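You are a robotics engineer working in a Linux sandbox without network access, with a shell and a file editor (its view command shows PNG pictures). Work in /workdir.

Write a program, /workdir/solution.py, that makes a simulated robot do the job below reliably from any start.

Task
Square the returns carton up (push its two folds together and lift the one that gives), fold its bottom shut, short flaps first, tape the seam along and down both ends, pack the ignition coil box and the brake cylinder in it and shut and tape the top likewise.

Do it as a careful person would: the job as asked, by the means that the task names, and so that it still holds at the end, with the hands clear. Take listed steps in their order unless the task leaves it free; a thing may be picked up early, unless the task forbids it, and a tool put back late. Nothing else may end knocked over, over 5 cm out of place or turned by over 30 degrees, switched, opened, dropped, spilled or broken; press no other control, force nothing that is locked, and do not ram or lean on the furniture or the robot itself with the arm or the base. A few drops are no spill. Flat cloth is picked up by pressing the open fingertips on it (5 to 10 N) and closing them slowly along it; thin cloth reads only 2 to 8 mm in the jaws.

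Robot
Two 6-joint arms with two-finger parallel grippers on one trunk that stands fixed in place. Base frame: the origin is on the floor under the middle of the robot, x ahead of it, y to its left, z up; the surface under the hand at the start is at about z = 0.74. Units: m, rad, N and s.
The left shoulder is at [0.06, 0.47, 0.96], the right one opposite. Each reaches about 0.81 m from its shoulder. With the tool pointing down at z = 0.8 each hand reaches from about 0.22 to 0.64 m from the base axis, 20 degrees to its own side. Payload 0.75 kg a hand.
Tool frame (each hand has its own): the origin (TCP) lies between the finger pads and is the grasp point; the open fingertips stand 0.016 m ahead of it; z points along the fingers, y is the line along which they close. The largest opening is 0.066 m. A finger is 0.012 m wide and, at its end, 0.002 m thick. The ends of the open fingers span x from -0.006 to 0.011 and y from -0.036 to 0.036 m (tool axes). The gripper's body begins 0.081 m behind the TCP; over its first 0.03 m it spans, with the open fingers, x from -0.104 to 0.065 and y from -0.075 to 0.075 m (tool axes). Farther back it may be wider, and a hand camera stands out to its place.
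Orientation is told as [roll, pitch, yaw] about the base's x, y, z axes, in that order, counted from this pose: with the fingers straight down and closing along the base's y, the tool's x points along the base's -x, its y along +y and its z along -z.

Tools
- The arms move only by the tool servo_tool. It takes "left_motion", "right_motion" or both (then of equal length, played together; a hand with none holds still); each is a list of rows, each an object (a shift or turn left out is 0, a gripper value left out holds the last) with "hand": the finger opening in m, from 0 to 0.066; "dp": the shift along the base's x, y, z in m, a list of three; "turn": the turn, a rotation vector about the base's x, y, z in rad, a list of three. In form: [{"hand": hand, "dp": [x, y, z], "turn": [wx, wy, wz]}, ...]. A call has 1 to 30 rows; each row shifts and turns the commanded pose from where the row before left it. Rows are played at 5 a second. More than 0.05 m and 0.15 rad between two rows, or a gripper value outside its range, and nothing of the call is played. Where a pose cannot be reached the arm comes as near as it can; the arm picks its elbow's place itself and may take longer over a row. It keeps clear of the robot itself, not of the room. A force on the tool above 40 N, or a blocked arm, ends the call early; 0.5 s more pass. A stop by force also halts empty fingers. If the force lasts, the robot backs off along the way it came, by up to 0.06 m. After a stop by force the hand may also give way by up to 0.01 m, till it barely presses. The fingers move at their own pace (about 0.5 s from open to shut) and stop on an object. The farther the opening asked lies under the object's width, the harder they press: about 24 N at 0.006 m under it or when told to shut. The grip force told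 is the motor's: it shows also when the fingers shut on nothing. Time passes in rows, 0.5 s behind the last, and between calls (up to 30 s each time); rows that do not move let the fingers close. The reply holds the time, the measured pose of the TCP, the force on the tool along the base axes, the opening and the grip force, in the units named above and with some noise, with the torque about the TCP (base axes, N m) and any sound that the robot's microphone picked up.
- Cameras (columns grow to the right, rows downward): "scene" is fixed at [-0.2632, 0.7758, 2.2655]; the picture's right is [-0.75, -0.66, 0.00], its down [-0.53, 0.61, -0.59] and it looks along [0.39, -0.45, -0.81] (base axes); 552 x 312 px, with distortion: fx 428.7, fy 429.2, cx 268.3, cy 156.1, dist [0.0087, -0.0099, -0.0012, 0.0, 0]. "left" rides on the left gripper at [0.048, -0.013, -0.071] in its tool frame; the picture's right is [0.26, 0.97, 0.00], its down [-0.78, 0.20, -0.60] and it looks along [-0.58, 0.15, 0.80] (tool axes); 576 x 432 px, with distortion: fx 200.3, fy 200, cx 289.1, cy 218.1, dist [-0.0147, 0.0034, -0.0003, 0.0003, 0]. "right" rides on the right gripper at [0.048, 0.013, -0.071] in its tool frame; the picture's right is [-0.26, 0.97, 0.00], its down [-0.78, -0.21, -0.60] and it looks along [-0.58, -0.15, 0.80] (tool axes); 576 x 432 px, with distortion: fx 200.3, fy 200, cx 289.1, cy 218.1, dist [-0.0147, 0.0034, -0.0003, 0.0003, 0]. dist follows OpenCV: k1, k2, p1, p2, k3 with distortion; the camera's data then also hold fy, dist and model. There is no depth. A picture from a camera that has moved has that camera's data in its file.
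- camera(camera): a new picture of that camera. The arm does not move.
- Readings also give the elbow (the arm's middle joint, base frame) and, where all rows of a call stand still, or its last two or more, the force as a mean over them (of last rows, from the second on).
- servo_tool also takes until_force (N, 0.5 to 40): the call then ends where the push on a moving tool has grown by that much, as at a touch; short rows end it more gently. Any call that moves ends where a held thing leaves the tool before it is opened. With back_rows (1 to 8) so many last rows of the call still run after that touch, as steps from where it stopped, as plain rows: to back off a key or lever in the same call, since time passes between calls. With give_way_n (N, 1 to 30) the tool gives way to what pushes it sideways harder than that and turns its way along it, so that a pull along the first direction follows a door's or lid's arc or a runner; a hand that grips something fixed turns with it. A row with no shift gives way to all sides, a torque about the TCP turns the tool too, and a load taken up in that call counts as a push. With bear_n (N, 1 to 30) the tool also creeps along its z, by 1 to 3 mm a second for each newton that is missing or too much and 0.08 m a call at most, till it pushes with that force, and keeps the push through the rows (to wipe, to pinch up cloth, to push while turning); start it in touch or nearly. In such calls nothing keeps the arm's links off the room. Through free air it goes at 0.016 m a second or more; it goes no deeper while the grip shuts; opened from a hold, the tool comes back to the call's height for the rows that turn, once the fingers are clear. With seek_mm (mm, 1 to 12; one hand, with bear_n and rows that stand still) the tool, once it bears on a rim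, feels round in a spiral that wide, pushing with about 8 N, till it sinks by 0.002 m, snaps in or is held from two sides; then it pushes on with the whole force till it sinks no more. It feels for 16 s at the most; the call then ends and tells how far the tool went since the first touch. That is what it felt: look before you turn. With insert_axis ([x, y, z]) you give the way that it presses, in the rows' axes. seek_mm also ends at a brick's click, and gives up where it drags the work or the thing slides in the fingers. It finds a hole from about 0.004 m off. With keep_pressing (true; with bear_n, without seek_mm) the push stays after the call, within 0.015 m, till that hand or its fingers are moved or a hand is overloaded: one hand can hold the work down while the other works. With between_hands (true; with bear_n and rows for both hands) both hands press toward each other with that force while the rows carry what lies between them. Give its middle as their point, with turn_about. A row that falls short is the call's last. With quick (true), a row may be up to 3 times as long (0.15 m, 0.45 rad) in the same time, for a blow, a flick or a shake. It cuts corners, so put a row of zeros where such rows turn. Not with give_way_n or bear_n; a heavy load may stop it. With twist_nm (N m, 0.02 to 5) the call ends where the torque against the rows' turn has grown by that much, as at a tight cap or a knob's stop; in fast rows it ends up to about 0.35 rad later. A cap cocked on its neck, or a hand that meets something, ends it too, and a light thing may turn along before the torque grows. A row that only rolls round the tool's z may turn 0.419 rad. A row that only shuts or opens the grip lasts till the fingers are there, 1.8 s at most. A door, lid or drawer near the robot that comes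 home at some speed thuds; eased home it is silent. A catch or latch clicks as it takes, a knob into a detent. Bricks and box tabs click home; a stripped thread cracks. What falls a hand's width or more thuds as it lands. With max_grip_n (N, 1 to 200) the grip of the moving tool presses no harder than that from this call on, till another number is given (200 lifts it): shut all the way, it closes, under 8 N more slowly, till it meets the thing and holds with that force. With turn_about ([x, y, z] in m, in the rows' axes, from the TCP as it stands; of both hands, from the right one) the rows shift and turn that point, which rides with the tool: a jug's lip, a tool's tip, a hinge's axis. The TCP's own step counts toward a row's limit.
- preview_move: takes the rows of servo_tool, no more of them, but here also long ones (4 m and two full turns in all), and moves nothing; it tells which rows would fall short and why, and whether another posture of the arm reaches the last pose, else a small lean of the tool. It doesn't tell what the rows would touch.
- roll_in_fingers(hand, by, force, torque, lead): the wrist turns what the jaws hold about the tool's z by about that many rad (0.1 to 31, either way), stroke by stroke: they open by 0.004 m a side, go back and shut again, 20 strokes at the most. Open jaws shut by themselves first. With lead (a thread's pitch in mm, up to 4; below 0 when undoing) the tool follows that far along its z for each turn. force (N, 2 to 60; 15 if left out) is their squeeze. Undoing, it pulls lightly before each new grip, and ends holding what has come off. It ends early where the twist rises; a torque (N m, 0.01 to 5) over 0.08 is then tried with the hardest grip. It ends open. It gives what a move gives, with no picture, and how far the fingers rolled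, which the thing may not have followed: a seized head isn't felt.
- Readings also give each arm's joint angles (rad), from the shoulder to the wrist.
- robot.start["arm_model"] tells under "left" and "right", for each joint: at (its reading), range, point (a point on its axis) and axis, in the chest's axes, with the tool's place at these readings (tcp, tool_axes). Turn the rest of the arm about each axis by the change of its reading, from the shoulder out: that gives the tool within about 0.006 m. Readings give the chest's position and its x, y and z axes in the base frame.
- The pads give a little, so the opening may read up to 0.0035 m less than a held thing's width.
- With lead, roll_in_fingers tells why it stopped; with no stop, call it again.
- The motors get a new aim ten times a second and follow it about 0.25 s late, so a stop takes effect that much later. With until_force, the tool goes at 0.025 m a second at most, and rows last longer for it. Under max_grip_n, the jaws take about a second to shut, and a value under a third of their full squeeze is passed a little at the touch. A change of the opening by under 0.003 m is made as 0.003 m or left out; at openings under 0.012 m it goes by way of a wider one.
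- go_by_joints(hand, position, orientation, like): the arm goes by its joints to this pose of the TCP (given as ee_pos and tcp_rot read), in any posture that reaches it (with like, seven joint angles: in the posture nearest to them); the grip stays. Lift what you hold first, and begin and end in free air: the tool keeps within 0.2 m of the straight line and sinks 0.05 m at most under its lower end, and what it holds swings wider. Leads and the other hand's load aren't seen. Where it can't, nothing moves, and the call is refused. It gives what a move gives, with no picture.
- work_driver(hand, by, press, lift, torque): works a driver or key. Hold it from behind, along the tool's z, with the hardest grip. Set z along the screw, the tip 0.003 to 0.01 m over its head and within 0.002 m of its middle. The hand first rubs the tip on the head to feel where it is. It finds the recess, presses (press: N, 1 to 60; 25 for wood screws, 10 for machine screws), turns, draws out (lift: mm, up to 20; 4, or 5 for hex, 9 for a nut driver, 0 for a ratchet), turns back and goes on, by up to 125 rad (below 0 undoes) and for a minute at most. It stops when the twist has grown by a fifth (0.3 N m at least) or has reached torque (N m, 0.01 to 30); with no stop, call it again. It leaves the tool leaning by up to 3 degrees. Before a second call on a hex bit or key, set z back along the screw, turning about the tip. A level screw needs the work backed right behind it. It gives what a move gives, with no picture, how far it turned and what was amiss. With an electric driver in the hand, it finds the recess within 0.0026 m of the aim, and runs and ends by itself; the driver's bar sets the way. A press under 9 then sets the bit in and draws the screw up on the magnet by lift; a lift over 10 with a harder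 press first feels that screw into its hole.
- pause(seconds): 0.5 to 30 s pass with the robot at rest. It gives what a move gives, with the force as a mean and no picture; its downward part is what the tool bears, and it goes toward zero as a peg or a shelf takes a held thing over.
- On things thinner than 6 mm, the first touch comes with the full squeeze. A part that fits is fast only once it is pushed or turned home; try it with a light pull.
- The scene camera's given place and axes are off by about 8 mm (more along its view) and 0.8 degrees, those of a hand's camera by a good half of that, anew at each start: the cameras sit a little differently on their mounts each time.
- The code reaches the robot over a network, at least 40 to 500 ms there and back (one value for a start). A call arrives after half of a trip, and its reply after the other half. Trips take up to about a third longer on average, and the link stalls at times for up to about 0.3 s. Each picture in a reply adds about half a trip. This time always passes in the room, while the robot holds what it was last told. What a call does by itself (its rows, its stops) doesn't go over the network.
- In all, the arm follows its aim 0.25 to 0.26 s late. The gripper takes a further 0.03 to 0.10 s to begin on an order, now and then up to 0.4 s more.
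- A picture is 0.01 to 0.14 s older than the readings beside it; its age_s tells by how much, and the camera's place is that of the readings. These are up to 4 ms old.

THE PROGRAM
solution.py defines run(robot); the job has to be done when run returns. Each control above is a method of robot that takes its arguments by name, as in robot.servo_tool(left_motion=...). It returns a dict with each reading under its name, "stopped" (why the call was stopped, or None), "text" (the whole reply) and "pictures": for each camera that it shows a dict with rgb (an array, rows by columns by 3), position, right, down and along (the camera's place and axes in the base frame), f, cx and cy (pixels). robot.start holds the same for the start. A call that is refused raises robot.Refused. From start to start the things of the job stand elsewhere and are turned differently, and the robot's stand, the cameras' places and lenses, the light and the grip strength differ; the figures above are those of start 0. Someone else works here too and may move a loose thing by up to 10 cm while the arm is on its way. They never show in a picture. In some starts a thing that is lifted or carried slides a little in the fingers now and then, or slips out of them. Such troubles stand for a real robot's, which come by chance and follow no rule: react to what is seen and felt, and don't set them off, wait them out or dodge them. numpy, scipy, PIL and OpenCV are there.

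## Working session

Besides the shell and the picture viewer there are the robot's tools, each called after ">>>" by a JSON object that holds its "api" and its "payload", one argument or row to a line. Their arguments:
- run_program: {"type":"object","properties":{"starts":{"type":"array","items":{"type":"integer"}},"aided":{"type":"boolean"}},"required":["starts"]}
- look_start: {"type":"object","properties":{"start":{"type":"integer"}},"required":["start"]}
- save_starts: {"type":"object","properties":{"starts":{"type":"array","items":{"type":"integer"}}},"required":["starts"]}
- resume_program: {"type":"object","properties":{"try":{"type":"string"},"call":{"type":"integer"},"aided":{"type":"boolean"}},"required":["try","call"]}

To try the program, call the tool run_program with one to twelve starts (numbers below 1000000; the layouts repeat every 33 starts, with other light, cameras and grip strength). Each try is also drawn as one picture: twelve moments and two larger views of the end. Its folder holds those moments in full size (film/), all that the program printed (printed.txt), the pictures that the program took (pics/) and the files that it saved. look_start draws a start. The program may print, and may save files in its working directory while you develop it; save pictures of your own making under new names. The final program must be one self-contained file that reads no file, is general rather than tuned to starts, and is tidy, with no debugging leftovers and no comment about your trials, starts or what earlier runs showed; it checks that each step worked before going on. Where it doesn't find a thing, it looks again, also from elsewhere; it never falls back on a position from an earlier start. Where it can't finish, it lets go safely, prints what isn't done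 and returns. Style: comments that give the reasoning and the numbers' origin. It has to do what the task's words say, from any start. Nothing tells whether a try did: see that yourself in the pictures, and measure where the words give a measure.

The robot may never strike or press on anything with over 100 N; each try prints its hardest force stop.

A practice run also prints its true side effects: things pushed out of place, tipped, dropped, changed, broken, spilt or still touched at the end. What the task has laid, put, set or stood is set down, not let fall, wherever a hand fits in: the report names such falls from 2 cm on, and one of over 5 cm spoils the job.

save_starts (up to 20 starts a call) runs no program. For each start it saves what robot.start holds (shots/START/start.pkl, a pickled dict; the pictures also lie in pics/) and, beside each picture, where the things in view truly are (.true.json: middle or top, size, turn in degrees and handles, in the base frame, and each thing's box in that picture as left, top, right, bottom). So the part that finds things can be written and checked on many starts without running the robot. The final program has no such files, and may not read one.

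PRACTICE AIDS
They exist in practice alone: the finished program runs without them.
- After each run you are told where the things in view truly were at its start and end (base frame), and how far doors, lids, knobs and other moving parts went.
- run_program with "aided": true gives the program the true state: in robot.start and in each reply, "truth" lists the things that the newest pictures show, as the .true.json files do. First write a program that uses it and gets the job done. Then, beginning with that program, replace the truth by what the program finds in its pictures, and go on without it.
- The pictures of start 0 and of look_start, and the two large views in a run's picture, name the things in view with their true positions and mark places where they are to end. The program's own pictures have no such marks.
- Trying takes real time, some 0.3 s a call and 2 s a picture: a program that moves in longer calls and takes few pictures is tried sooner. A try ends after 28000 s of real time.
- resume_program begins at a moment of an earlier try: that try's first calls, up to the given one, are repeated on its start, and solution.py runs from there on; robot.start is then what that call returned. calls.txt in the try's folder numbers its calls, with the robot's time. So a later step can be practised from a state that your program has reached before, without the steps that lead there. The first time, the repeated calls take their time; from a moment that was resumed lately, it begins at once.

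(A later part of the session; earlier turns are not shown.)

```bash
cd /workdir; wc -l src/*.py solution.py; cat dev/dry.py; echo ------; cat dev/plan.py; echo -----; cat dev/go.sh; cat dev/mk.py; cat dev/harness.py
```

```text
   361 src/p1_arm.py
   280 src/p2_eye.py
   160 src/p3_things.py
   253 src/p4_place.py
   203 src/p5_tube.py
    85 src/p6_flaps.py
   234 src/p7_gun.py
   149 src/p8_parts.py
   181 src/p9_job.py
  2010 solution.py
  3916 total
"""dry.py: runs solution.py against the kinematic stand-in"""
import os,sys,tempfile,pickle,numpy as np
os.chdir(tempfile.mkdtemp()); G={}; exec(compile(open('/workdir/solution.py').read(),'solution.py','exec'),G)
src=open('/workdir/dev/fake.py').read().replace('from env import *','').replace('LOG=print','')
G['start']=lambda n: pickle.load(open('/workdir/shots/%d/start.pkl'%n,'rb')); exec(src,G)
f=G['Fake'](0)
if G['STATE']:
    import zlib,base64; d=pickle.loads(zlib.decompress(base64.b64decode(G['STATE']))); f.q=dict(d['q']); f.cmd=dict(d['sent']); f.start=dict(f.reply(),pictures=f.start['pictures'])
G['Carton'].search=lambda *a,**k:1000; G['Carton'].fit=lambda *a,**k:(200,0)
def _loc(s,v,near,span,*a,**k):
    if s.spot is None: s.spot=np.array({'tape gun':(.478,-.64,0),'ignition coil box':(.461,.373,14),'brake cylinder':(.409,.245,80)}[s.name],float)
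    return 1
G['Thing'].locate=_loc
G['track']=lambda views,scene,guess,spread,reaches:(guess,[np.ones(50,bool)]*len(views))
G['Hands'].touch=lambda *a,**k:None
G['TableMap'].leaflet=lambda s:np.array([.62,-.15,0])
def _see(s,*o):
    hands=[h for h in G['SIDE'] if h not in s.holding]; t=s.carton.pose()[0]+G['Z']*.04
    for h,az in [(h,180-50*G['SIDE'][h]) for h in hands]+[('left',75)]*(len(hands)==1): s.look(h,t,az,46,.34)
    s.park(*hands); return s.carton
G['Tube'].see_carton=_see; G['Workplace'].still_there=lambda *a:None
G['Match'].best=lambda s,solids,x,*a:(x,1); G['Match'].covered=lambda *a:np.ones(500)
_tg=G['Gun'].tape_gaps; G['Gun'].tape_gaps=lambda s:_tg(s) and []
G['Parts'].see_packed=lambda s,p:[s.look(h,np.r_[s.carton.pose()[0][:2],.74],90*G['SIDE'][h],80,.36) for h in ('right','left')] and s.in_carton(p.spot)
def _tm(s,v):
    s.points=np.array([.1,-1.05,.74])+.005*np.stack([*np.indices((180,330)),np.zeros((180,330))],-1); s.top=(s.points[...,1]<.43)&(s.points[...,0]>.17); s.cells=s.top*1
G['TableMap'].__init__=_tm
_r=G['Gun'].roll; G['Gun'].roll=lambda s,rows,until=None:_r(s,rows,until) or until=='rip'
_w=G['Hands'].width
G['Hands'].width=lambda s,h:_w(s,h) or {'take_gun':.022,'move_part':.05 if 'part' in sys._getframe(1).f_locals and sys._getframe(1).f_locals['part'] is s.coil else .033}.get(sys._getframe(1).f_code.co_name,0)
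_l=G['Hands'].lag
G['Hands'].lag=lambda s,h:_l(s,h)*(sys._getframe(1).f_code.co_name!='carry')
G['run'](f); L=open('log.txt').read().split('\n'); print('\n'.join(L[-int(sys.argv[1]) if len(sys.argv)>1 else -8:]),f.calls,'calls')
------
"""offline check of the part planner on the 33 layouts"""
from fake import *
import builtins
def LOG(*a): pass
def table(left,near=.17):
    t=TableMap.__new__(TableMap); t.points=V(.1,-1.05,TABLE)+.005*np.stack([*np.indices((180,330)),np.zeros((180,330))],-1); t.top=(t.points[...,1]<left-.015)&(t.points[...,0]>near); return t
def setup(n):
    T=truth(n); s=Job(Fake(n)); s.touch=lambda *a,**k:None; s.still_there=lambda *a,**k:None; s.model=lambda *a:None
    for t in (s.coil,s.brake): t.spot=V(*T[t.name]['centre'][:2],T[t.name]['yaw']); s.things[t.name]=t.box()
    L=T.get('carton leaflet',dict(centre=(.7,-.2),yaw=-90)); yaw=L['yaw']+90; s.things.update(leaflet_boxes((*(V(*L['centre'][:2])-.097*heading(yaw,0)[:2]),yaw)))
    s.gun.spot=V(.45,-.62,10); s.things[s.gun.name]=s.gun.box()
    c=T.get('returns carton',dict(centre=(.36,-.1),yaw=-90)); yaw=c['yaw']+90; s.carton=Carton(*(V(*c['centre'][:2])-.085*heading(yaw+90,0)[:2]),yaw)
    s.table=table(json.load(open('edges.json'))[str(n)],.28 if n in(11,14,23) else .17)
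    return s
if __name__=='__main__':
  for n in (list(map(int,sys.argv[1:])) or range(33)):
    try: s=setup(n)
    except KeyError as e: print(n,'no truth',e); continue
    t0=time.time(); o='%2d flat %s'%(n,s.flat_spot()); s.see_thing=lambda *a,**k:None
    def mv(part,grasp,pick,place,spot):
        global o; o+=' %s->(%.2f %.2f %d) z%s'%(part.name[0],*spot,np.round(grasp[1][:2,2],1)); part.spot=spot; s.things[part.name]=part.box()
    def sw(part):
        global o; o+=' SWING'+part.name[0]; Parts.swing_round(s,part); d=part.spot[:2]-V(.06,.47); a=np.degrees(math.atan2(d[1],d[0])); rel=(part.spot[2]-a+90)%180-90; part.spot=V(*(part.spot[:2]+.015*unit(d)),a+np.sign(rel)*max(15,abs(rel)-50)); s.things[part.name]=part.box()
    s.move_part=mv; s.rake_nearer=sw; s.park(*SIDE)
    try:
        for p in (s.coil,s.brake):
            for i in range(3):
                if s.clear_table(p): break
        s.carton=Carton(*s.middle_spot(),True,90,90,0).but(long=-27); s.see_carton=lambda *a:s.carton; s.see_packed=lambda p:s.in_carton(p.spot); o+=' ||'
        for p,y in ((s.brake,-.043),(s.coil,.014)):
            for i in range(4):
                if s.pack(p,y,.05): break
    except Trouble as e: o+=' TROUBLE %s'%e
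    print(o,'%.0fs'%(time.time()-t0))
-----
#!/bin/bash
# go.sh first stop [run:start mark|call] : builds the whole job from stage 'first' (resumed from that run's mark) to stage 'stop'
cd /workdir/dev; (cat m5.py; echo "FIRST=$1; STOP=$2; KEEP=${KEEP:-1}") > m6.py
python3 mk.py m6.py $3 $4
"""mk.py main.py [run[:start] mark]  -> solution.py"""
import sys,glob,base64,zlib,py_compile
s=''.join(open(f).read() for f in sorted(glob.glob('/workdir/src/p[0-9]*.py')))+open('/workdir/dev/harness.py').read()+open('/workdir/dev/'+sys.argv[1]).read()
st=''
if len(sys.argv)>2:
    r=sys.argv[2].split(':'); f=sorted(glob.glob('/workdir/runs/%03d_start%s/mark_%s.pkl'%(int(r[0]),r[1] if len(r)>1 else '*',('*_%s' if sys.argv[3].isdigit() else '%s_*')%sys.argv[3])))[0]
    st=base64.b64encode(zlib.compress(open(f,'rb').read())).decode(); print('resume',f.split('/')[3],f.split('_')[-1][:-4])
open('/workdir/solution.py','w').write(s+'\nSTATE=%r\n'%st); py_compile.compile('/workdir/solution.py',doraise=True)

# ======================= development only
import pickle, base64, traceback, time, zlib
np.set_printoptions(suppress=True,precision=4,linewidth=250)
_log=open('log.txt','w'); _n=[0]; _loud=open('loud.txt','w')
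def LOG(*a):
    for f in (_log,_loud): f.write(' '.join(str(x) for x in a)+'\n'); f.flush()
def mm(v): return ','.join('%d'%round(1000*x) for x in v)
def TRACE(views,scene,points,edges,miss):
    boxes,poses=scene; _n[0]+=1
    for i,view in enumerate(views[:3]):
        im=view.rgb[:,:,::-1].copy(); k,n,uv,w,free=edges[i]; m=view.pixels(located(boxes,points,k),poses[i])
        for j in range(len(k)):
            cv2.circle(im,tuple(int(round(t)) for t in m[j]),1,((0,255,0) if free[j] else (255,255,0)) if w[j]>0 and abs(miss[i][j])<1.5 else (0,0,255) if free[j] else (255,0,255),-1)
        cv2.imwrite('fit%03d_%d.jpg'%(DEV[0].n,i),im)
DEV=[None,None]; RAW=[]
def SAVE(name,im): cv2.imwrite('%s%03d.jpg'%(name,DEV[0].n),im)
class Dev(Job):
    loud=False; raw=False; hp=None
    def call(s,tool,**kw):
        r=super().call(tool,**kw); s.n+=1; s.note(r); DEV[1]=r
        x=[l for l in r['text'].split('\n') if l and not l.startswith(('taken','left_','right_','chest','t: ','truth','stops so far')) and (s.raw or 'joints allow' not in l)]
        hp=[l for l in x if l.startswith('hardest press')]
        if hp==s.hp: x=[l for l in x if l not in hp]
        elif hp: s.hp=hp
        if x and all(l.startswith('heard') and 'thud' not in l and 'crack' not in l for l in x): _loud.write('      '+x[0]+'\n')
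        elif x: LOG('  NOTE #%d'%s.n,[l.replace('; the commanded pose is now the measured one','').replace(' (the readings are from after the stop)','')[:200] for l in x],*(['w',mm([s.width(h) for h in SIDE])] if r.get('stopped') else []))
        return r
    def play(s,paths,*a,**k):
        try: super().play(paths,*a,**k)
        finally:
            by=[x.name for x in traceback.extract_stack()[:-1] if x.name not in('play','through','to','by','hold','grip','press','w','persist')][-2:]
            o='#%d %s'%(s.n,'>'.join(by))
            for h in [h for h in SIDE if h in paths]: o+=' %s(%s) e%s F%s w%.0f'%(h[0].upper(),mm(s.pose(h)[0]),mm(s.lag(h)),mm(V(*s.reply[h+'_contact_force'])/1000),s.width(h)*1000)
            if RIGHT in s.holding and RIGHT in paths: o+=s.guntext()
            elif LEFT in s.holding or 'move_part' in by or 'rake_nearer' in by: o+=''.join(' %s(%s)y%d'%(n[0],mm(s.T[n]['centre']),s.T[n]['yaw']) for n in ('ignition coil box','brake cylinder') if n in s.seen)
            else: o+=s.real()
            _loud.write(o+'\n'); _loud.flush()
    def note(s,r):
        t=r.get('truth') or []; s.seen=[x['name'].replace('returns carton ','') for x in t]; s.T.update(zip(s.seen,t))
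    def real(s):
        T=s.T; o=''
        if 'left wall' in s.seen and 'right wall' in s.seen:
            a,b=(V(*T[n]['centre']) for n in ('left wall','right wall')); o+=' c(%s) y%.1f'%(mm((a+b)/2),(np.degrees(math.atan2(*(a-b)[1::-1])))%180-90)
        else:
            for n in ('left wall','right wall','back wall'):
                if n in s.seen: o+=' %s(%s)'%(n[0],mm(T[n]['centre'])); break
        for n in ['left wall','right wall','back wall']:
            if n in s.seen: o+=' W%g'%round(T[n]['now'] if n!='back wall' else 180-T[n]['now'],1); break
        for e in ['bottom','top']:
            o+=' '+e[0]+':'+','.join('%s%d'%(w[0],round(T[w+' '+e+' flap']['now'])) for w in ['left','right','front','back'] if w+' '+e+' flap' in s.seen)
        return o
    def tell(s,hands=(),tag=''):
        o='#%d t%.0f %s'%(s.n,s.reply['t'],tag)
        for h in hands: o+=' %s(%s) e%s F%s w%.0f'%(h[0].upper(),mm(s.pose(h)[0]),mm(s.lag(h)),mm(V(*s.reply[h+'_contact_force'])/1000),s.width(h)*1000)
        LOG(o+s.real())
    def dump(s,v):
        d={k:x for k,x in v.__dict__.items() if k not in('red','yellow','light','card')}; d['T']={k:s.T[k] for k in s.seen}; d['rgb']=cv2.imencode('.png',v.rgb)[1]; d['carton']=s.carton and (s.carton.standing,s.carton.state.copy()); d['things']=dict(s.things); d['by']=[x.name for x in traceback.extract_stack()[-6:-2]]; d['tool']={h:s.pose(h) for h in SIDE}; d['width']={h:s.width(h) for h in SIDE}
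        pickle.dump(d,open('view%03d.pkl'%s.n,'wb')); return v
    keep=False
    def picture(s,c):
        v=super().picture(c)
        return s.dump(v) if s.keep else v
    def gunpose(s):
        if 'red tape gun' not in s.seen: return None
        g=s.T['red tape gun']; p,R=s.pose(RIGHT); c=V(*g['centre']); h=V(*g['handles'][0])
        e=unit(c-h); n=unit(np.cross(e,R[:,1])); gx=turn(-n*.1808)@e; return h,np.column_stack([gx,np.cross(n,gx),n])
    def guntext(s):
        g=s.gunpose()
        if g is None: return ' unseen'
        p,R=chain(inverse(s.pose(RIGHT)),g); o=R.T@(.014*Z-p); r=chain(g,(ROLLER,np.eye(3))); r=chain(inverse(s.top()),r); a=-r[1][:,0]
        return ' p%.1f s%.1f tip %s w%.1f roller %s th%.0f'%(np.degrees(math.atan2(R[0,0],R[2,0])),np.degrees(math.asin(R[1,0])),mm(o),1000*s.width(RIGHT),mm(r[0]),np.degrees(math.atan2(a[2],-a[1])))
    def guntell(s,tag=''): LOG('   gun',tag,s.guntext())
    def model(s,tag=''):
        c=s.carton; LOG('   model',tag,'c(%s) y%.1f W%.1f'%(mm(c.pose()[0]),*c.state[3:5]),np.round(c.state[5:]).astype(int),'| true'+s.real())
    stop=99
    def persist(s,step,*a,**k):
        def w(*a):
            if s.n>s.n0: s.mark(step.__name__)
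            return step(*a)
        w.__name__=step.__name__; return super().persist(w,*a,**k)
    def stage(s,i,name):
        LOG('=====',i,name); s.now=i
        if i>=s.stop: s.mark('end'); raise SystemExit
    def mark(s,name):
        if 't' not in DEV[1]: s.call('pause',seconds=.5)
        d={k:v for k,v in s.__dict__.items() if k not in('robot','reply','views','gun','coil','brake','table','way_back')}; d['spots']={k:getattr(s,k).spot for k in ('gun','coil','brake')}; d['cells']=s.table and np.int8([s.table.cells,s.table.top])
        d['arm']={h:a.error for h,a in s.arm.items()}; d['carton']=s.carton and s.carton.__dict__
        pickle.dump(d,open('mark_%s_%d.pkl'%(name,s.n),'wb')); LOG('-',name,'#%d'%s.n,'t%.0f'%s.reply['t'])
def start_picture(robot): return dict(rgb=np.zeros((8,8,3),np.uint8),position=Z,right=X,down=Y,along=Z,f=1,cx=0,cy=0)
def run(robot):
    s=DEV[0]=Dev(robot); s.n=0; s.T={}; s.note(robot.start)
    if STATE:
        d=pickle.loads(zlib.decompress(base64.b64decode(STATE)))
        for h,e in d.pop('arm').items(): s.arm[h].error=e
        c=d.pop('carton')
        for k,v in d.pop('spots',{}).items(): getattr(s,k).spot=v
        if c: s.carton=Carton(0,0,0); s.carton.__dict__.update(c)
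        cells=d.pop('cells',None)
        if cells is not None: s.table=TableMap.__new__(TableMap); s.table.cells,s.table.top=cells[0],cells[1]>0; s.table.points=V(.1,-1.05,TABLE)+.005*np.stack([*np.indices((180,330)),np.zeros((180,330))],-1)
        s.__dict__.update(d)
    s.n0=s.n
    try: main(s)
    except SystemExit: pass
    except Exception: LOG('\n'.join(l for l in traceback.format_exc().split('\n') if '^' not in l and '~~' not in l)[-500:]); s.tell(SIDE)
```

```bash
cd /workdir; cat src/p1_arm.py
```

```text
import contextlib
import copy
import functools
import itertools
import math
import re

import cv2
import numpy as np
from scipy.ndimage import map_coordinates
from scipy.optimize import minimize
from scipy.spatial.transform import Rotation

# ---------------------------------------------------------------------------------------------- geometry

rad, norm = np.radians, np.linalg.norm


def V(*values):
    return np.array(values, float)


X, Y, Z = np.eye(3)
DOWN = np.diag([-1., 1, -1])  # the tool's axes at roll = pitch = yaw = 0


def unit(v):
    return v / norm(v)


def turn(w):
    return cv2.Rodrigues(np.array(w, float))[0]


def turn_between(A, B):
    return Rotation.from_matrix(B @ A.T).as_rotvec()


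def about(axis, degrees):
    return turn(axis * rad(degrees))


def heading(azimuth, elevation):
    """The unit vector with these angles in degrees: azimuth from x toward y, elevation upward."""
    a, e = rad(azimuth), rad(elevation)
    return V(math.cos(a) * math.cos(e), math.sin(a) * math.cos(e), math.sin(e))


def frame(z, x):
    """Axes with this z, and with an x as near to the given one as can be."""
    z = unit(z)
    x = unit(x - z * (x @ z))
    return np.column_stack([x, np.cross(z, x), z])


def between(a, b, share):
    """A pose is a pair (place, axes)."""
    return a[0] + (b[0] - a[0]) * share, turn(turn_between(a[1], b[1]) * share) @ a[1]


def shifted(pose, shift):
    return pose[0] + shift, pose[1]


def backed(pose, distance):
    return shifted(pose, -distance * pose[1][:, 2])


def chain(a, b):
    return a[0] + a[1] @ b[0], a[1] @ b[1]


def inverse(pose):
    return -pose[1].T @ pose[0], pose[1].T


def steps_needed(a, b, shift, angle):
    return int(max(norm(b[0] - a[0]) / shift, norm(turn_between(a[1], b[1])) / angle)) + 1


def stack(rows):
    return tuple(np.array(column) for column in zip(*rows))


def block(low, high):
    return (V(*low) + high) / 2, np.eye(3), (V(*high) - low) / 2


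def corners(box):
    return box[0] + (V(*itertools.product((-1, 1), repeat=3)) * box[2]) @ box[1].T


def box_distance(points, boxes):
    """From each point to each box. Boxes are (middles, axes, half sizes)."""
    middle, axes, half = boxes
    out = abs(np.einsum('nbi,bij->nbj', points[:, None] - middle, axes)) - half
    return norm(np.maximum(out, 0), axis=2) + np.minimum(out.max(2), 0)


class Trouble(Exception):
    """A step did not work and may be tried again; the text says why."""


class GiveUp(Exception):
    """A step has been tried as often as is worth while."""


# ---------------------------------------------------------------------------------------------- one arm

LEFT, RIGHT = 'left', 'right'
SIDE = {LEFT: 1, RIGHT: -1}
TIP, OPEN = .016, .066
# Link lengths and joint ranges as in robot.start['arm_model']. The third of the seven readings never moves.
UPPER, UPPER_BEND, FORE, HAND = math.hypot(.3, .05955), math.atan2(.05955, .3), .3, .1999
Q_MIN, Q_MAX = V(-3.054, -1.815, .035, -3.054, -1.832, -3.054), V(3.054, 1.221, 3.106, 3.054, 2.199, 3.054)


class Arm:
    """Kinematics. 'Told' poses are what the motors say; true ones include the errors found by calibrate()."""

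    # How large the errors may be: joint zeros, shoulder shift and tilt, camera shift and turn on its mount.
    SPREAD = V(.012, .012, .012, .04, .02, .05, *[.004] * 3, *[.005] * 3, *[.005] * 3, *[.007] * 3)

    STIFFNESS = V(140, 280, 280, 110, 130, 50)  # N m a rad, from the forces read at known lags

    def __init__(self, hand):
        self.side = SIDE[hand]
        self.shoulder = V(.06, .47 * self.side, .96)
        self.error = np.zeros(18)

    def links(self, q):
        """The told TCP, tool axes, elbow and wrist."""
        m = -self.side
        base = turn(Z * m * q[0])
        elbow = self.shoulder + base @ V(math.sin(q[1] + UPPER_BEND), 0, math.cos(q[1] + UPPER_BEND)) * UPPER
        fore = base @ turn(Y * (q[1] + q[2]))
        wrist = elbow + fore[:, 2] * FORE
        R = fore @ turn(Z * m * q[3]) @ turn(Y * q[4]) @ turn(Z * m * q[5])
        return wrist + R[:, 2] * HAND, R, elbow, wrist

    def told(self, q):
        return self.links(q)[:2]

    def true(self, q, error=None):
        e = self.error if error is None else error
        p, R = self.told(q + e[:6])
        tilt = turn(e[9:12])
        return self.shoulder + e[6:9] + tilt @ (p - self.shoulder), tilt @ R

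    def camera(self, q, mount, error=None):
        e = self.error if error is None else error
        p, R = self.true(q, e)
        return p + R @ (mount[0] + e[12:15]), R @ turn(e[15:18]) @ mount[1]

    def joints(self, pose, margin=1):
        """The readings that put the tool truly at this pose, or None; with margin 0 right up to the arm's limits.
        The wrist always stays bent the way it starts, as the servo cannot pass through a straight wrist."""
        m, back = -self.side, turn(-self.error[9:12])
        R = back @ pose[1]
        w = back @ (pose[0] - self.shoulder - self.error[6:9]) - R[:, 2] * HAND
        d = norm(w)
        if not .1 < d < UPPER + FORE - .003 * margin:
            return None
        swing, slope = math.atan2(w[1], w[0]), math.atan2(math.hypot(w[0], w[1]), w[2])
        upper = slope - math.acos((UPPER ** 2 + d ** 2 - FORE ** 2) / (2 * UPPER * d))
        fore = slope + math.acos((FORE ** 2 + d ** 2 - UPPER ** 2) / (2 * FORE * d))
        W = (turn(Z * swing) @ turn(Y * fore)).T @ R
        q = V(m * swing, upper - UPPER_BEND, fore - upper + UPPER_BEND, m * math.atan2(W[1, 2], W[0, 2]),
              math.acos(np.clip(W[2, 2], -1, 1)), m * math.atan2(W[2, 1], -W[2, 0])) - self.error[:6]
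        return q if np.minimum(q - Q_MIN, Q_MAX - q).min() > .025 * margin - .005 and q[4] > .08 * margin else None

    def spare(self, pose):
        """By how much the pose is within reach; a joint's 0.1 rad count as 0.01 m."""
        q = self.joints(pose)
        if q is None:
            return -1
        return min(UPPER + FORE - norm(self.links(q + self.error[:6])[3] - self.shoulder), *np.r_[q - Q_MIN, Q_MAX - q, q[4]] / 10)

    def give(self, q):
        """How far each joint sags below its command and how far friction lets it trail (rad). Both grow with
        the weight's lever; the factors are a fit of readings against commands in free air."""
        p, _, elbow, wrist = self.links(q)
        outward = heading(np.degrees(-self.side * q[0]), 0)
        e, w, t = ((point - self.shoulder) @ outward for point in (elbow, wrist, p))
        lever = .8 * e + 1.2 * w + .4 * t
        sag = V(0, .0223 * lever, .0168 * (w - e + .4 * (t - e)), 0, .0075 * (t - w), 0)
        return sag, V(.0028, .003 + .0127 * abs(lever), .0071, .0023, .0033, 0)

    def yielding(self, q, force, point):
        """How far the joints' springs bend when the tool pushes with this force at this point of its own."""
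        def place(q):
            p, R = self.told(q)
            return p + R @ point
        return (np.array([place(q + 1e-4 * d) for d in np.eye(6)]) - place(q)) @ force / 1e-4 / self.STIFFNESS

    def balls(self, q, width):
        """Balls (middles, radii) that fill the gripper and the forearm."""
        p, R = self.true(q)
        _, _, elbow, wrist = self.links(q + self.error[:6])
        rows = [(0, s * (width / 2 + y), z, r) for s in (1, -1)
                for y, z, r in ((0, .010, .006), (.003, -.004, .011), (.007, -.024, .018), (.01, -.055, .027))]
        rows += [(0, y, -.096, .022) for y in (-.056, -.02, .02, .056)] + [(0, 0, z, .04) for z in (-.13, -.17, -.21)]
        rows += [(-.045, 0, -.122, .034), (-.075, 0, -.122, .034), (.048, -.013 * self.side, -.09, .022)]
        rows = np.array(rows)
        fore = np.linspace(wrist, elbow, 7)[1:]
        return np.vstack([p + rows[:, :3] @ R.T, fore]), np.r_[rows[:, 3], [.045] * 6]


# ---------------------------------------------------------------------------------------------- both arms

class Hands:
    """Moves the tools along true poses. The servo takes steps from its last command, so that command is kept
    here (sent), beside the pose that is wanted (aim). The joints are springs: the lag of the tool behind its
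    aim tells how hard it presses, about 1.2 N a mm downward and 0.6 N a mm sideways."""

    def __init__(self, robot):
        self.robot, self.reply = robot, robot.start
        self.arm = {h: Arm(h) for h in SIDE}
        self.q, self.lead, self.sent, self.aim, self.push, self.heard = {}, {}, {}, {}, {}, ''
        self.holding = set()  # the hands that are meant to have something between their fingers
        self.nose = {h: Z * TIP for h in SIDE}  # the point that pushes, in the tool's axes
        self.burden = {h: (0 * Z, 0 * Z) for h in SIDE}  # the force that bears a held thing, and its middle
        for h in SIDE:
            self.take_over(h)

    def joints(self, h):
        return np.delete(self.reply[h + '_joint angles'], 2)

    def pose(self, h):
        return self.arm[h].true(self.joints(h))

    def width(self, h):
        return self.reply[h + '_width']

    def lag(self, h):
        return self.pose(h)[0] - self.aim[h][0]

    def take_over(self, h, stopped=False):
        """Goes on from where the arm is. A stop sets the command there too; else it lies above by the sag."""
        arm, q = self.arm[h], self.joints(h)
        self.q[h], self.aim[h], self.lead[h], self.push[h] = q, self.pose(h), np.zeros(6), np.zeros(3)
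        self.sent[h] = arm.told(q if stopped else q - arm.give(q)[0])

    def call(self, tool, **arguments):
        reply = getattr(self.robot, tool)(**arguments)
        if tool != 'camera':  # a picture comes without readings
            self.reply, self.heard = reply, self.heard + reply['text']
        return reply

    def commands(self, h, path, push):
        """For each pose the command that gets the tool there against sag and friction, while its push goes
        evenly over into the given one."""
        arm, q, lead, out = self.arm[h], self.q[h], self.lead[h], []
        margin = arm.joints(self.aim[h]) is not None  # an arm that has got to its limits must be let out again
        for pose, force in zip(path, np.linspace(self.push[h], push, len(path) + 1)[1:]):
            new = arm.joints(pose, margin)
            if new is None or abs(new - q).max() > 1.2:
                raise Trouble(f'the {h} hand cannot reach {np.round(pose[0], 2)}')
            sag, friction = arm.give(new)
            q, lead = new, np.clip(lead + 6 * (new - q), -friction, friction)
            bend = sum(arm.yielding(q, *load) for load in ((force, self.nose[h]), self.burden[h]) if load[0].any())
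            out.append((arm.told(q + lead - sag + bend), q, lead, pose, force))
        return out

    def send(self, commands, grip, options):
        """Sends the commands as rows within the servo's limits. The servo also stops where it thinks that a held
        thing has left the fingers; if they only brushed something or still hold it, both hands go on."""
        rows, before = [dict(self.sent)], dict(self.sent)
        for i in range(len(next(iter(commands.values())))):
            last = rows[-1]
            n = max(steps_needed(last[h], commands[h][i], .048, .145) for h in commands)
            rows += [{h: between(last[h], commands[h][i], (k + 1) / n) for h in commands} for k in range(n)]
        for first in range(1, len(rows), 30):
            motions = {h + '_motion': [] for h in commands}
            for row, h in itertools.product(rows[first:first + 30], commands):
                motions[h + '_motion'].append({'dp': (row[h][0] - self.sent[h][0]).tolist(),
                                               'turn': turn_between(self.sent[h][1], row[h][1]).tolist()})
                self.sent[h] = row[h]
            for h in grip if first == 1 else ():
                motions[h + '_motion'][0]['hand'] = float(grip[h])
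            widths = {h: self.width(h) for h in self.holding}
            reply = self.call('servo_tool', **motions, **options)
            if reply['stopped'] or 'as far as the arm can' in reply['text']:
                kept = dict(self.aim), dict(self.push)
                for h in SIDE if reply['stopped'] else commands:
                    self.take_over(h, bool(reply['stopped']))
                left = re.search(r'row (\d+) \((\w+) hand\): the held thing left', reply['stopped'] or '')
                if not left or any(self.width(h) < max(widths[h] - .005, .012) for h in widths):
                    raise Trouble(f"a move was cut short ({reply['stopped'] or 'out of reach'})")
                self.aim, self.push = kept
                rest = rows[min(first + int(left[1]) - 1, len(rows) - 1):]
                return self.send({h: [row.get(h, before[h]) for row in rest] for h in SIDE}, {}, options)

    def play(self, paths, grip=None, push=None, free=False, **options):
        """Plays the hands' paths in step. free says that they end touching nothing, so that what lag is left
        can be taken out of the next command."""
        count = max(map(len, paths.values()))
        push = {h: np.zeros(3) if free else self.push[h] for h in paths} | (push or {})
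        plans = {h: self.commands(h, path + path[-1:] * (count - len(path)), push[h]) for h, path in paths.items()}
        self.send({h: [entry[0] for entry in plan] for h, plan in plans.items()}, grip or {}, options)
        for h, plan in plans.items():
            _, self.q[h], self.lead[h], self.aim[h], self.push[h] = plan[-1]
        for h in paths if free else ():
            off = turn_between(self.aim[h][1], self.pose(h)[1])
            self.sent[h] = self.sent[h][0] + .7 * self.lag(h), turn(.7 * off) @ self.sent[h][1]

    def through(self, ways, step=.03, **options):
        """Straight lines through each hand's poses, at most step a row."""
        paths = {h: [self.aim[h]] for h in ways}
        for i in range(max(map(len, ways.values()))):
            ends = {h: (paths[h][-1], way[min(i, len(way) - 1)]) for h, way in ways.items()}
            n = max(steps_needed(a, b, step, min(.12, 8 * step)) for a, b in ends.values())
            for h, (a, b) in ends.items():
                paths[h] += [between(a, b, (k + 1) / n) for k in range(n)]
        self.play({h: path[1:] for h, path in paths.items()}, **options)

    def to(self, poses, step=.03, **options):
        self.through({h: [pose] for h, pose in poses.items()}, step, **options)

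    def by(self, shifts, step=.03, **options):
        self.to({h: shifted(self.aim[h], shift) for h, shift in shifts.items()}, step, **options)

    def hold(self, hands, rows=2, **options):
        self.play({h: [self.aim[h]] * rows for h in hands}, **options)

    def grip(self, widths, rows=3, **options):
        self.hold(widths, rows, grip=widths, **options)

    def press(self, push, rows=4):
        self.hold(push, rows, push=push)

    def touch(self, hands, direction=-Z, reach=.015):
        """Goes on in short steps till each tool stays behind, and makes that place its aim."""
        free = {h: self.lag(h) @ direction for h in hands}
        for _ in range(round(reach / .0025)):
            self.by({h: .0025 * direction for h in free})
            for h in [h for h in free if self.lag(h) @ direction < free[h] - .003]:
                self.aim[h] = shifted(self.aim[h], direction * (self.lag(h) @ direction))
                self.q[h] = self.arm[h].joints(self.aim[h])
                del free[h]
            if not free:
                return
        raise Trouble('a hand met nothing where it should have touched')

    def settle(self, hands, within=.001):
        """Takes out what lag friction has left in free air."""
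        for _ in range(4):
            if max(norm(self.lag(h)) for h in hands) > within:
                self.hold(hands, 1, free=True)

    def sweep(self, h, start, end):
        """Joint angles on the straight way from start to end, one for each row. A nearly stretched arm goes slowly,
        as its elbow's friction would else read as 40 N on the tool."""
        qs, told, share = [start], self.arm[h].told, 0
        while share < 1:
            step = np.interp(qs[-1][2], (.55, .9), (.025, .13)) / (abs(end - start).max() + 1e-6)
            while steps_needed(told(qs[-1]), told(q := start + min(share + step, 1) * (end - start)), .04, .135) > 1:
                step *= .85
            qs.append(q)
            share += step
        return qs[1:]
```

```bash
cd /workdir; cat src/p8_parts.py; cat src/p9_job.py; cat dev/m5.py
```

```text
# ---------------------------------------------------------------------------------------------- the two parts

# The height of the middle, how far beyond it the fingertips go, how far the hand may lean across the part, the
# opening, the part's width and the grip. 12 N bears the coil box and spares its thin card.
HOLDS = {'ignition coil box': (.028, 0, (0,), OPEN, .05, 12), 'brake cylinder': (.019, .002, (0, -10, 10, -20, 20), .05, .033, 20)}
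FAR_EDGE = {'ignition coil box': (-.005, .025, .055), 'brake cylinder': (-.015, .008, .034)}  # beside the brake's nipple
FLOOR = .006  # the carton's bottom is one or two boards thick


class Parts(Gun):

    def grasps(self, part):
        """Poses of the hand in the part's frame, each with a cost for being far from upright."""
        height, depth, leans, *_ = HOLDS[part.name]
        return [(1e-4 * (abs(tilt) + 2 * abs(lean)),
                 tip_at((Z * height, about(Z, half) @ about(X, lean)), -depth * Z, about(Y, tilt) @ DOWN))
                for half in (0, 180) for tilt in (0, -15, 15, -30, 30, -45, 45, -58, 58) for lean in leans]

    def way_down(self, part, spot, grasp, room):
        """The best straight way to this spot: how much room the hand and the part have on it, a cost for a nearly
        stretched arm, and its two ends; or None. Into the carton it begins above the flaps, which reach 0.19 m high."""
        inside, opening = self.in_carton(spot), HOLDS[part.name][3]
        end = shifted(chain(on_table(*spot), grasp), Z * FLOOR * inside)
        body, ways = outline_points(chain(on_table(*spot), part.bounds[:2]) + part.bounds[2:]), []
        for rise in [V(0, y, .215) for y in (0, .03, .06)] if inside else [.04 * Z - .05 * end[1][:, 2]]:
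            shifts, top = np.linspace(0 * Z, rise, 7 if inside else 3), shifted(end, rise)
            qs = [self.arm[LEFT].joints(shifted(end, shift)) for shift in shifts]
            if all(q is not None for q in qs) and self.gap(LEFT, qs[0], opening, stack([TABLE_TOP])) > 0:
                gap = min(*(self.gap(LEFT, q, opening, room) for q in qs), .025,
                          box_distance((body + shifts[:, None]).reshape(-1, 3), room).min())
                if gap > .002:
                    ways.append((gap, .4 * max(.02 - self.arm[LEFT].spare(top), 0), top, end))
        return max(ways, key=lambda way: way[0] - way[1], default=None)

    def plan(self, part, goals):
        """The ways down to the part and to the best of the goals (cost, spot) with one and the same grasp, or None."""
        boards = [b for b in zip(*self.carton.boards()) if b[0][2] > TABLE + .02 or not self.carton.standing]
        others = [box for name, box in self.things.items() if name != part.name and not self.in_carton(box[0])]
        room = stack([*DECK, *boards, *others])
        picks = [(cost, grasp, self.way_down(part, part.spot, grasp, room)) for cost, grasp in self.grasps(part)]
        best, found = -1, None
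        for (price, spot), (cost, grasp, pick) in itertools.product(sorted(goals, key=lambda goal: goal[0]), picks):
            if pick and pick[0] - pick[1] - price - cost > best and (place := self.way_down(part, spot, grasp, room)):
                score = min(pick[0], place[0]) - pick[1] - place[1] - price - cost
                if score > best:
                    best, found = score, (grasp, pick[2:], place[2:], spot)
        LOG('  plan', part.name, part.spot, found and (found[3], round(best, 4), np.round(found[0][1][:, 2], 2), [round(self.arm[LEFT].spare(w[0]), 3) for w in found[1:3]]))
        return found

    def free_spots(self, part, keep_out):
        """Goals on the table, clear of the boxes in keep_out. Up to 0.53 m out an upright hand can take the part."""
        others = stack([box for name, box in self.things.items() if name != part.name] + [PLATFORM])
        goals = []
        for spot in itertools.product(np.arange(.26, .73, .02), np.arange(.08, .56, .02), range(0, 180, 30)):
            reach = norm(self.arm[LEFT].shoulder[:2] - spot[:2])
            if .28 < reach < .68:
                middle, axes, half = part.box(spot)
                points = outline_points((middle, axes, half))
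                if (self.table.top[self.table.index(outline_points((middle, axes, half + .01)))].all()
                        and box_distance(points, keep_out).min() > 0 and box_distance(points, others).min() > .035):
                    goals.append((.1 * max(reach - .53, 0) + .02 * (.56 - spot[1]), V(*spot)))
        return goals

    def move_part(self, part, grasp, pick, place, spot):
        *_, opening, width, force = HOLDS[part.name]
        self.park(RIGHT)
        self.travel(LEFT, pick[0], opening)
        self.still_there(LEFT, part)
        self.settle([LEFT])
        self.to({LEFT: shifted(pick[1], Z * .003)}, .01, free=True)
        self.to({LEFT: pick[1]}, .003, free=True)
        self.grip({LEFT: 0}, 8, max_grip_n=force)
        self.hold([LEFT], 1, max_grip_n=force)
        if not width - .008 < self.width(LEFT) < width + .008:
            self.grip({LEFT: opening}, max_grip_n=200)
            self.to({LEFT: pick[0]}, .015, free=True)
            raise Trouble(f'the {part.name} is not between the fingers')
        (p, R), (middle, _, half) = inverse(grasp), part.bounds
        self.load[LEFT] = V(*[(*p + R @ (middle + X * x * half[0]), norm(half[1:])) for x in (-.6, 0, .6)])
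        self.holding.add(LEFT)
        self.way_back = part, pick
        del self.things[part.name]
        self.to({LEFT: pick[0]}, .012, free=True)
        self.set_down(part, place)
        part.spot = spot

    def set_down(self, part, way):
        """Lowers the part till it bears, which may be early if it has slid in the fingers. Where no touch is felt
        even 16 mm too low, it has been sliding back up in them."""
        self.travel(LEFT, way[0])
        self.to({LEFT: between(*way, 1 - .02 / (way[0][0] - way[1][0])[2])}, .012, free=True)
        self.to({LEFT: shifted(way[1], Z * .014)}, .004, free=True)
        self.settle([LEFT])
        with contextlib.suppress(Trouble):
            self.touch([LEFT], reach=.03)
        self.let_go(LEFT)
        self.grip({LEFT: min(OPEN, self.width(LEFT) + .012)}, 4, max_grip_n=200)
        self.to({LEFT: way[0]}, .015, free=True)

    def retreat(self):
        """A part that is still in the hand goes back to where it was taken."""
        super().retreat()
        if LEFT in self.holding:
            with contextlib.suppress(Trouble):
                self.set_down(*self.way_back)

    def rake_nearer(self, part):
        """Far out the hand can take the part only by pointing along it, so one that lies crosswise is raked nearer.
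        The slanted fingers hook over its far upper edge and press on it, so that it slides and does not tip."""
        p, R = part.pose()
        outward = unit((p - self.arm[LEFT].shoulder) * V(1, 1, 0))
        along, across = (R[:, i] * np.sign(R[:, i] @ outward) for i in (0, 1))
        edge = p + np.array([along, across, Z]).T @ FAR_EDGE[part.name]
        for askew, slope in itertools.product((0, 10, -10, 20, -20, 30, -30), (50, 45, 40, 35, 30)):
            ahead = about(Z, askew) @ across
            axes = frame(ahead - Z * math.tan(rad(slope)), Z)
            hook = edge + axes @ V(.008, 0, .003), axes
            if self.arm[LEFT].spare(hook) > .006:
                break
        else:
            raise Trouble(f'the {part.name} is out of reach')
        self.park(RIGHT)
        self.travel(LEFT, shifted(hook, Z * .04 - .04 * ahead), 0)
        self.still_there(LEFT, part)
        self.to({LEFT: shifted(hook, Z * .015)}, .008, free=True)
        self.to({LEFT: hook}, .003, push={LEFT: -6 * Z - 2 * ahead})
        self.by({LEFT: -.12 * ahead}, .006)
        self.by({LEFT: .01 * ahead + .05 * Z}, .01, free=True)
        part.spot = part.spot - V(*.12 * ahead[:2], 0)

    def move_aside(self, part, keep_out):
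        plan = self.plan(part, self.free_spots(part, keep_out))
        if plan:
            self.move_part(part, *plan)
        else:
            self.rake_nearer(part)

    def see_packed(self, part):
        """Whether it lies in the carton; if so, it has its spot there."""
        seen, p = copy.copy(part), self.carton.pose()[0]
        seen.height, views = FLOOR, [self.look(h, V(*p[:2], TABLE), 90 * SIDE[h], 80, .36) for h in (RIGHT, LEFT)]
        others = [box for name, box in self.things.items() if name != part.name]
        quality = seen.locate(views, V(*p[:2], 0), (.07, .1, 90), self.table, others)
        LOG('  see_packed', part.name, seen.spot, round(quality, 2))
        if quality > .3:
            part.spot, self.things[part.name] = seen.spot, seen.box()
        return quality > .3


# ---------------------------------------------------------------------------------------------- the job

class Job(Parts):
    """Each step looks at its work and either finds it done (True) or does the next thing to it."""

    def persist(self, step, *arguments, tries=5):
        troubles = []
        for _ in range(tries):
            try:
                if step(*arguments):
                    return
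            except Trouble as trouble:
                troubles.append(str(trouble))
                LOG('!! TROUBLE', step.__name__, trouble)
                self.retreat()
                if troubles.count(str(trouble)) == 3:
                    break
        raise GiveUp(troubles[-1] if troubles else 'it does not come out right')

    def get_bearings(self, leans):
        self.find_flat_carton(next(leans))
        self.survey(self.calibrate())
        return True

    def middle_spot(self):
        """Where both arms reach all of the standing carton alike."""
        return V(max(.335, self.table.near_edge() + .08), 0, 0)

    def clear_table(self, part):
        """Gets the part out of the way of the flat carton and of the left hand, which takes the carton low down."""
        self.see_thing(LEFT, part, [PARTS_AREA])
        flats = [(*carton.pose(), V(.16, .235, .1)) for carton in (self.carton, Carton(*self.flat_spot()))]
        lane = block((0, -1, 0), (self.middle_spot()[0] + .115, .35, 1))
        if box_distance(outline_points(part.box()), stack([lane, flats[1]])).min() > -.008:
            return True
        self.move_aside(part, stack([lane, *flats]))

    def square_up(self, heights):
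        fold = self.see_carton(*(self.carton.but(fold=angle) for angle in (2, 25, 48, 70, 88, 105))).state[4]
        if fold > 80:
            return True
        spot = self.flat_spot()
        if fold > 45 or fold > 12 and self.stands_at(spot, .07):
            self.overfold()
        elif fold <= 12 and self.stands_at(spot, .018):
            self.carton.state[4] = 2
            self.open_flat(next(heights))
        else:
            self.drag_flat(spot)

    def stand_up(self, shut):
        """Stands the carton with an open end up. The bottom's flaps are those that faced the robot at the start."""
        spot = self.carton.state[[0, 1, 3]]
        c = self.see_carton(self.carton, *(Carton(*spot, False, 90, *ends) for ends in {(shut, 0), (0, shut)}))
        if c.standing and c.state[9:].max() < 45:
            return True
        self.carry(self.middle_spot(), -180 if c.standing else 90)

    def long_flaps(self, *angles):
        c = self.see_carton(self.carton, *(self.carton.but(long=angle) for angle in angles))
        return c.state[[9 + FAR, 9 + NEAR]]

    def crease_flaps(self):
        """Long flaps that stay upright have jammed on the short ones, which are then folded anew."""
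        angles = self.long_flaps(-27, 0, 25, 40, 54)
        if angles.min() > 46:
            return True
        if not self.stands_at(self.middle_spot(), .035):
            return self.carry(self.middle_spot())
        if angles.max() < 15:
            self.fold_short_flaps()
            if self.see_carton(self.carton, self.carton.but(short=0)).state[[9 + R_END, 9 + L_END]].min() < 75:
                return False
        self.fold_long_flaps()

    def spread_flaps(self):
        return self.long_flaps(0, -14, -27).max() < -16 or self.fold_long_flaps(-1)

    def pack(self, part, y, limit):
        """The parts lie crosswise near the middle, where the short flaps swing past them."""
        p, R = self.see_carton().pose()
        if self.see_packed(part):
            if abs((part.pose()[0] - p) @ R[:, 1]) + abs(part.pose()[1][:, 0] @ R[:, 1]) * part.bounds[2][0] < limit:
                return True
        else:
            self.see_thing(LEFT, part, [PARTS_AREA])
        plan = self.plan(part, [(0, V(*(p + R @ V(x, y, 0))[:2], self.carton.state[3])) for x in (-.013, .013)])
        if plan:
            self.move_part(part, *plan)
        elif self.in_carton(part.spot):
            return True
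        else:
            self.move_aside(part, stack([(p, R, V(.17, .17, .2))]))

    def place_for_taping(self, spot):
        now = self.see_carton().state[[0, 1, 3]]
        return self.stands_at(spot, .03) and self.reach_to_spare(now) > self.reach_to_spare(spot) / 2 or self.carry(spot)

    def ready_gun(self):
        """Brings the gun's pivot into the range in which the arm reaches and the jaws hold it stiffly."""
        if RIGHT not in self.holding:
            self.take_gun()
            self.tilt_gun()
        self.see_grasp()
        off = self.grasp[0] - PIVOT
        if off < 10 and self.reach_to_spare(self.carton.state[[0, 1, 3]], self.grasp) > 0:
            return True
        self.gun_aside()
        self.tilt = np.clip(self.tilt - off, 40, 70)
        self.tilt_gun()

    def lay_strip(self):
        if RIGHT in self.holding:
            self.gun_aside()
        shut = self.long_flaps(54, 90).min() > 80
        if self.reach_to_spare(self.carton.state[[0, 1, 3]]) < 0:
            return True
        self.persist(self.ready_gun)
        if not shut:
            return self.tack()
        self.tape_seam()
        return True

    def return_gun(self):
        if RIGHT not in self.holding:
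            self.see_gun()
            if self.gun.roll == 0 and (abs(self.gun.spot - self.gun_place) < V(.025, .025, 12)).all():
                return True
            self.take_gun()
            self.tilt_gun()
        self.park(LEFT)
        self.put_gun_back()

    def seal(self, strips):
        """Shuts and tapes the end that is up. A further strip is aimed a little to one side or the other, and after
        the second one a single point may stay unseen."""
        if RIGHT in self.holding:
            self.persist(self.return_gun)
        laid = next(strips)
        if self.carton.state[9:].min() > 80 and self.long_flaps(54, 90).min() > 80:
            if self.bare_points() <= (laid > 1):
                return True
        else:
            self.persist(self.crease_flaps, tries=6)
        self.aside = (0, -.005, .005)[laid % 3]
        self.persist(self.place_for_taping, self.taping_spot())
        self.persist(self.lay_strip, tries=7)
        with contextlib.suppress(GiveUp):  # a gun that has gone astray does not keep the carton from being finished
            self.persist(self.return_gun)

    def steps(self):
        """What is to be done, the step that does it, its arguments, and how often it may look and act."""
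        return [('finding the things', self.get_bearings, [itertools.cycle((0, -15, 15))], 3),
                ('making room beside the carton', self.clear_table, [self.coil], 7),
                ('making room beside the carton', self.clear_table, [self.brake], 7),
                ('squaring the carton', self.square_up, [itertools.cycle((.0084, .0074, .0094))], 12),
                ('standing it bottom up', self.stand_up, [0], 4),
                ('shutting and taping the bottom', self.seal, [itertools.count()], 5),
                ('turning it upright', self.stand_up, [90], 5),
                ('spreading the top flaps', self.spread_flaps, [], 4),
                ('packing the brake cylinder', self.pack, [self.brake, -.04, .056], 8),
                ('packing the ignition coil box', self.pack, [self.coil, .015, .023], 8),
                ('shutting and taping the top', self.seal, [itertools.count()], 5),
                ('putting the tape gun back', self.return_gun, [], 4)]

    def work(self, first=0):
        steps = self.steps()
        for i, (name, step, arguments, tries) in list(enumerate(steps))[first:]:
            self.stage(i, name)
            try:
                self.persist(step, *arguments, tries=tries)
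            except GiveUp as trouble:
                print(f'Stopped, since {trouble}. Not done:', ', '.join(dict.fromkeys(entry[0] for entry in steps[i:])))
                break
        self.stage(len(steps), 'end')
        with contextlib.suppress(Trouble):
            if RIGHT in self.holding:
                self.put_gun_back()
            self.park(*SIDE)
def main(s):
    s.first=FIRST; s.stop=STOP; s.keep=KEEP; s.loud=False
    s.work(FIRST)
```

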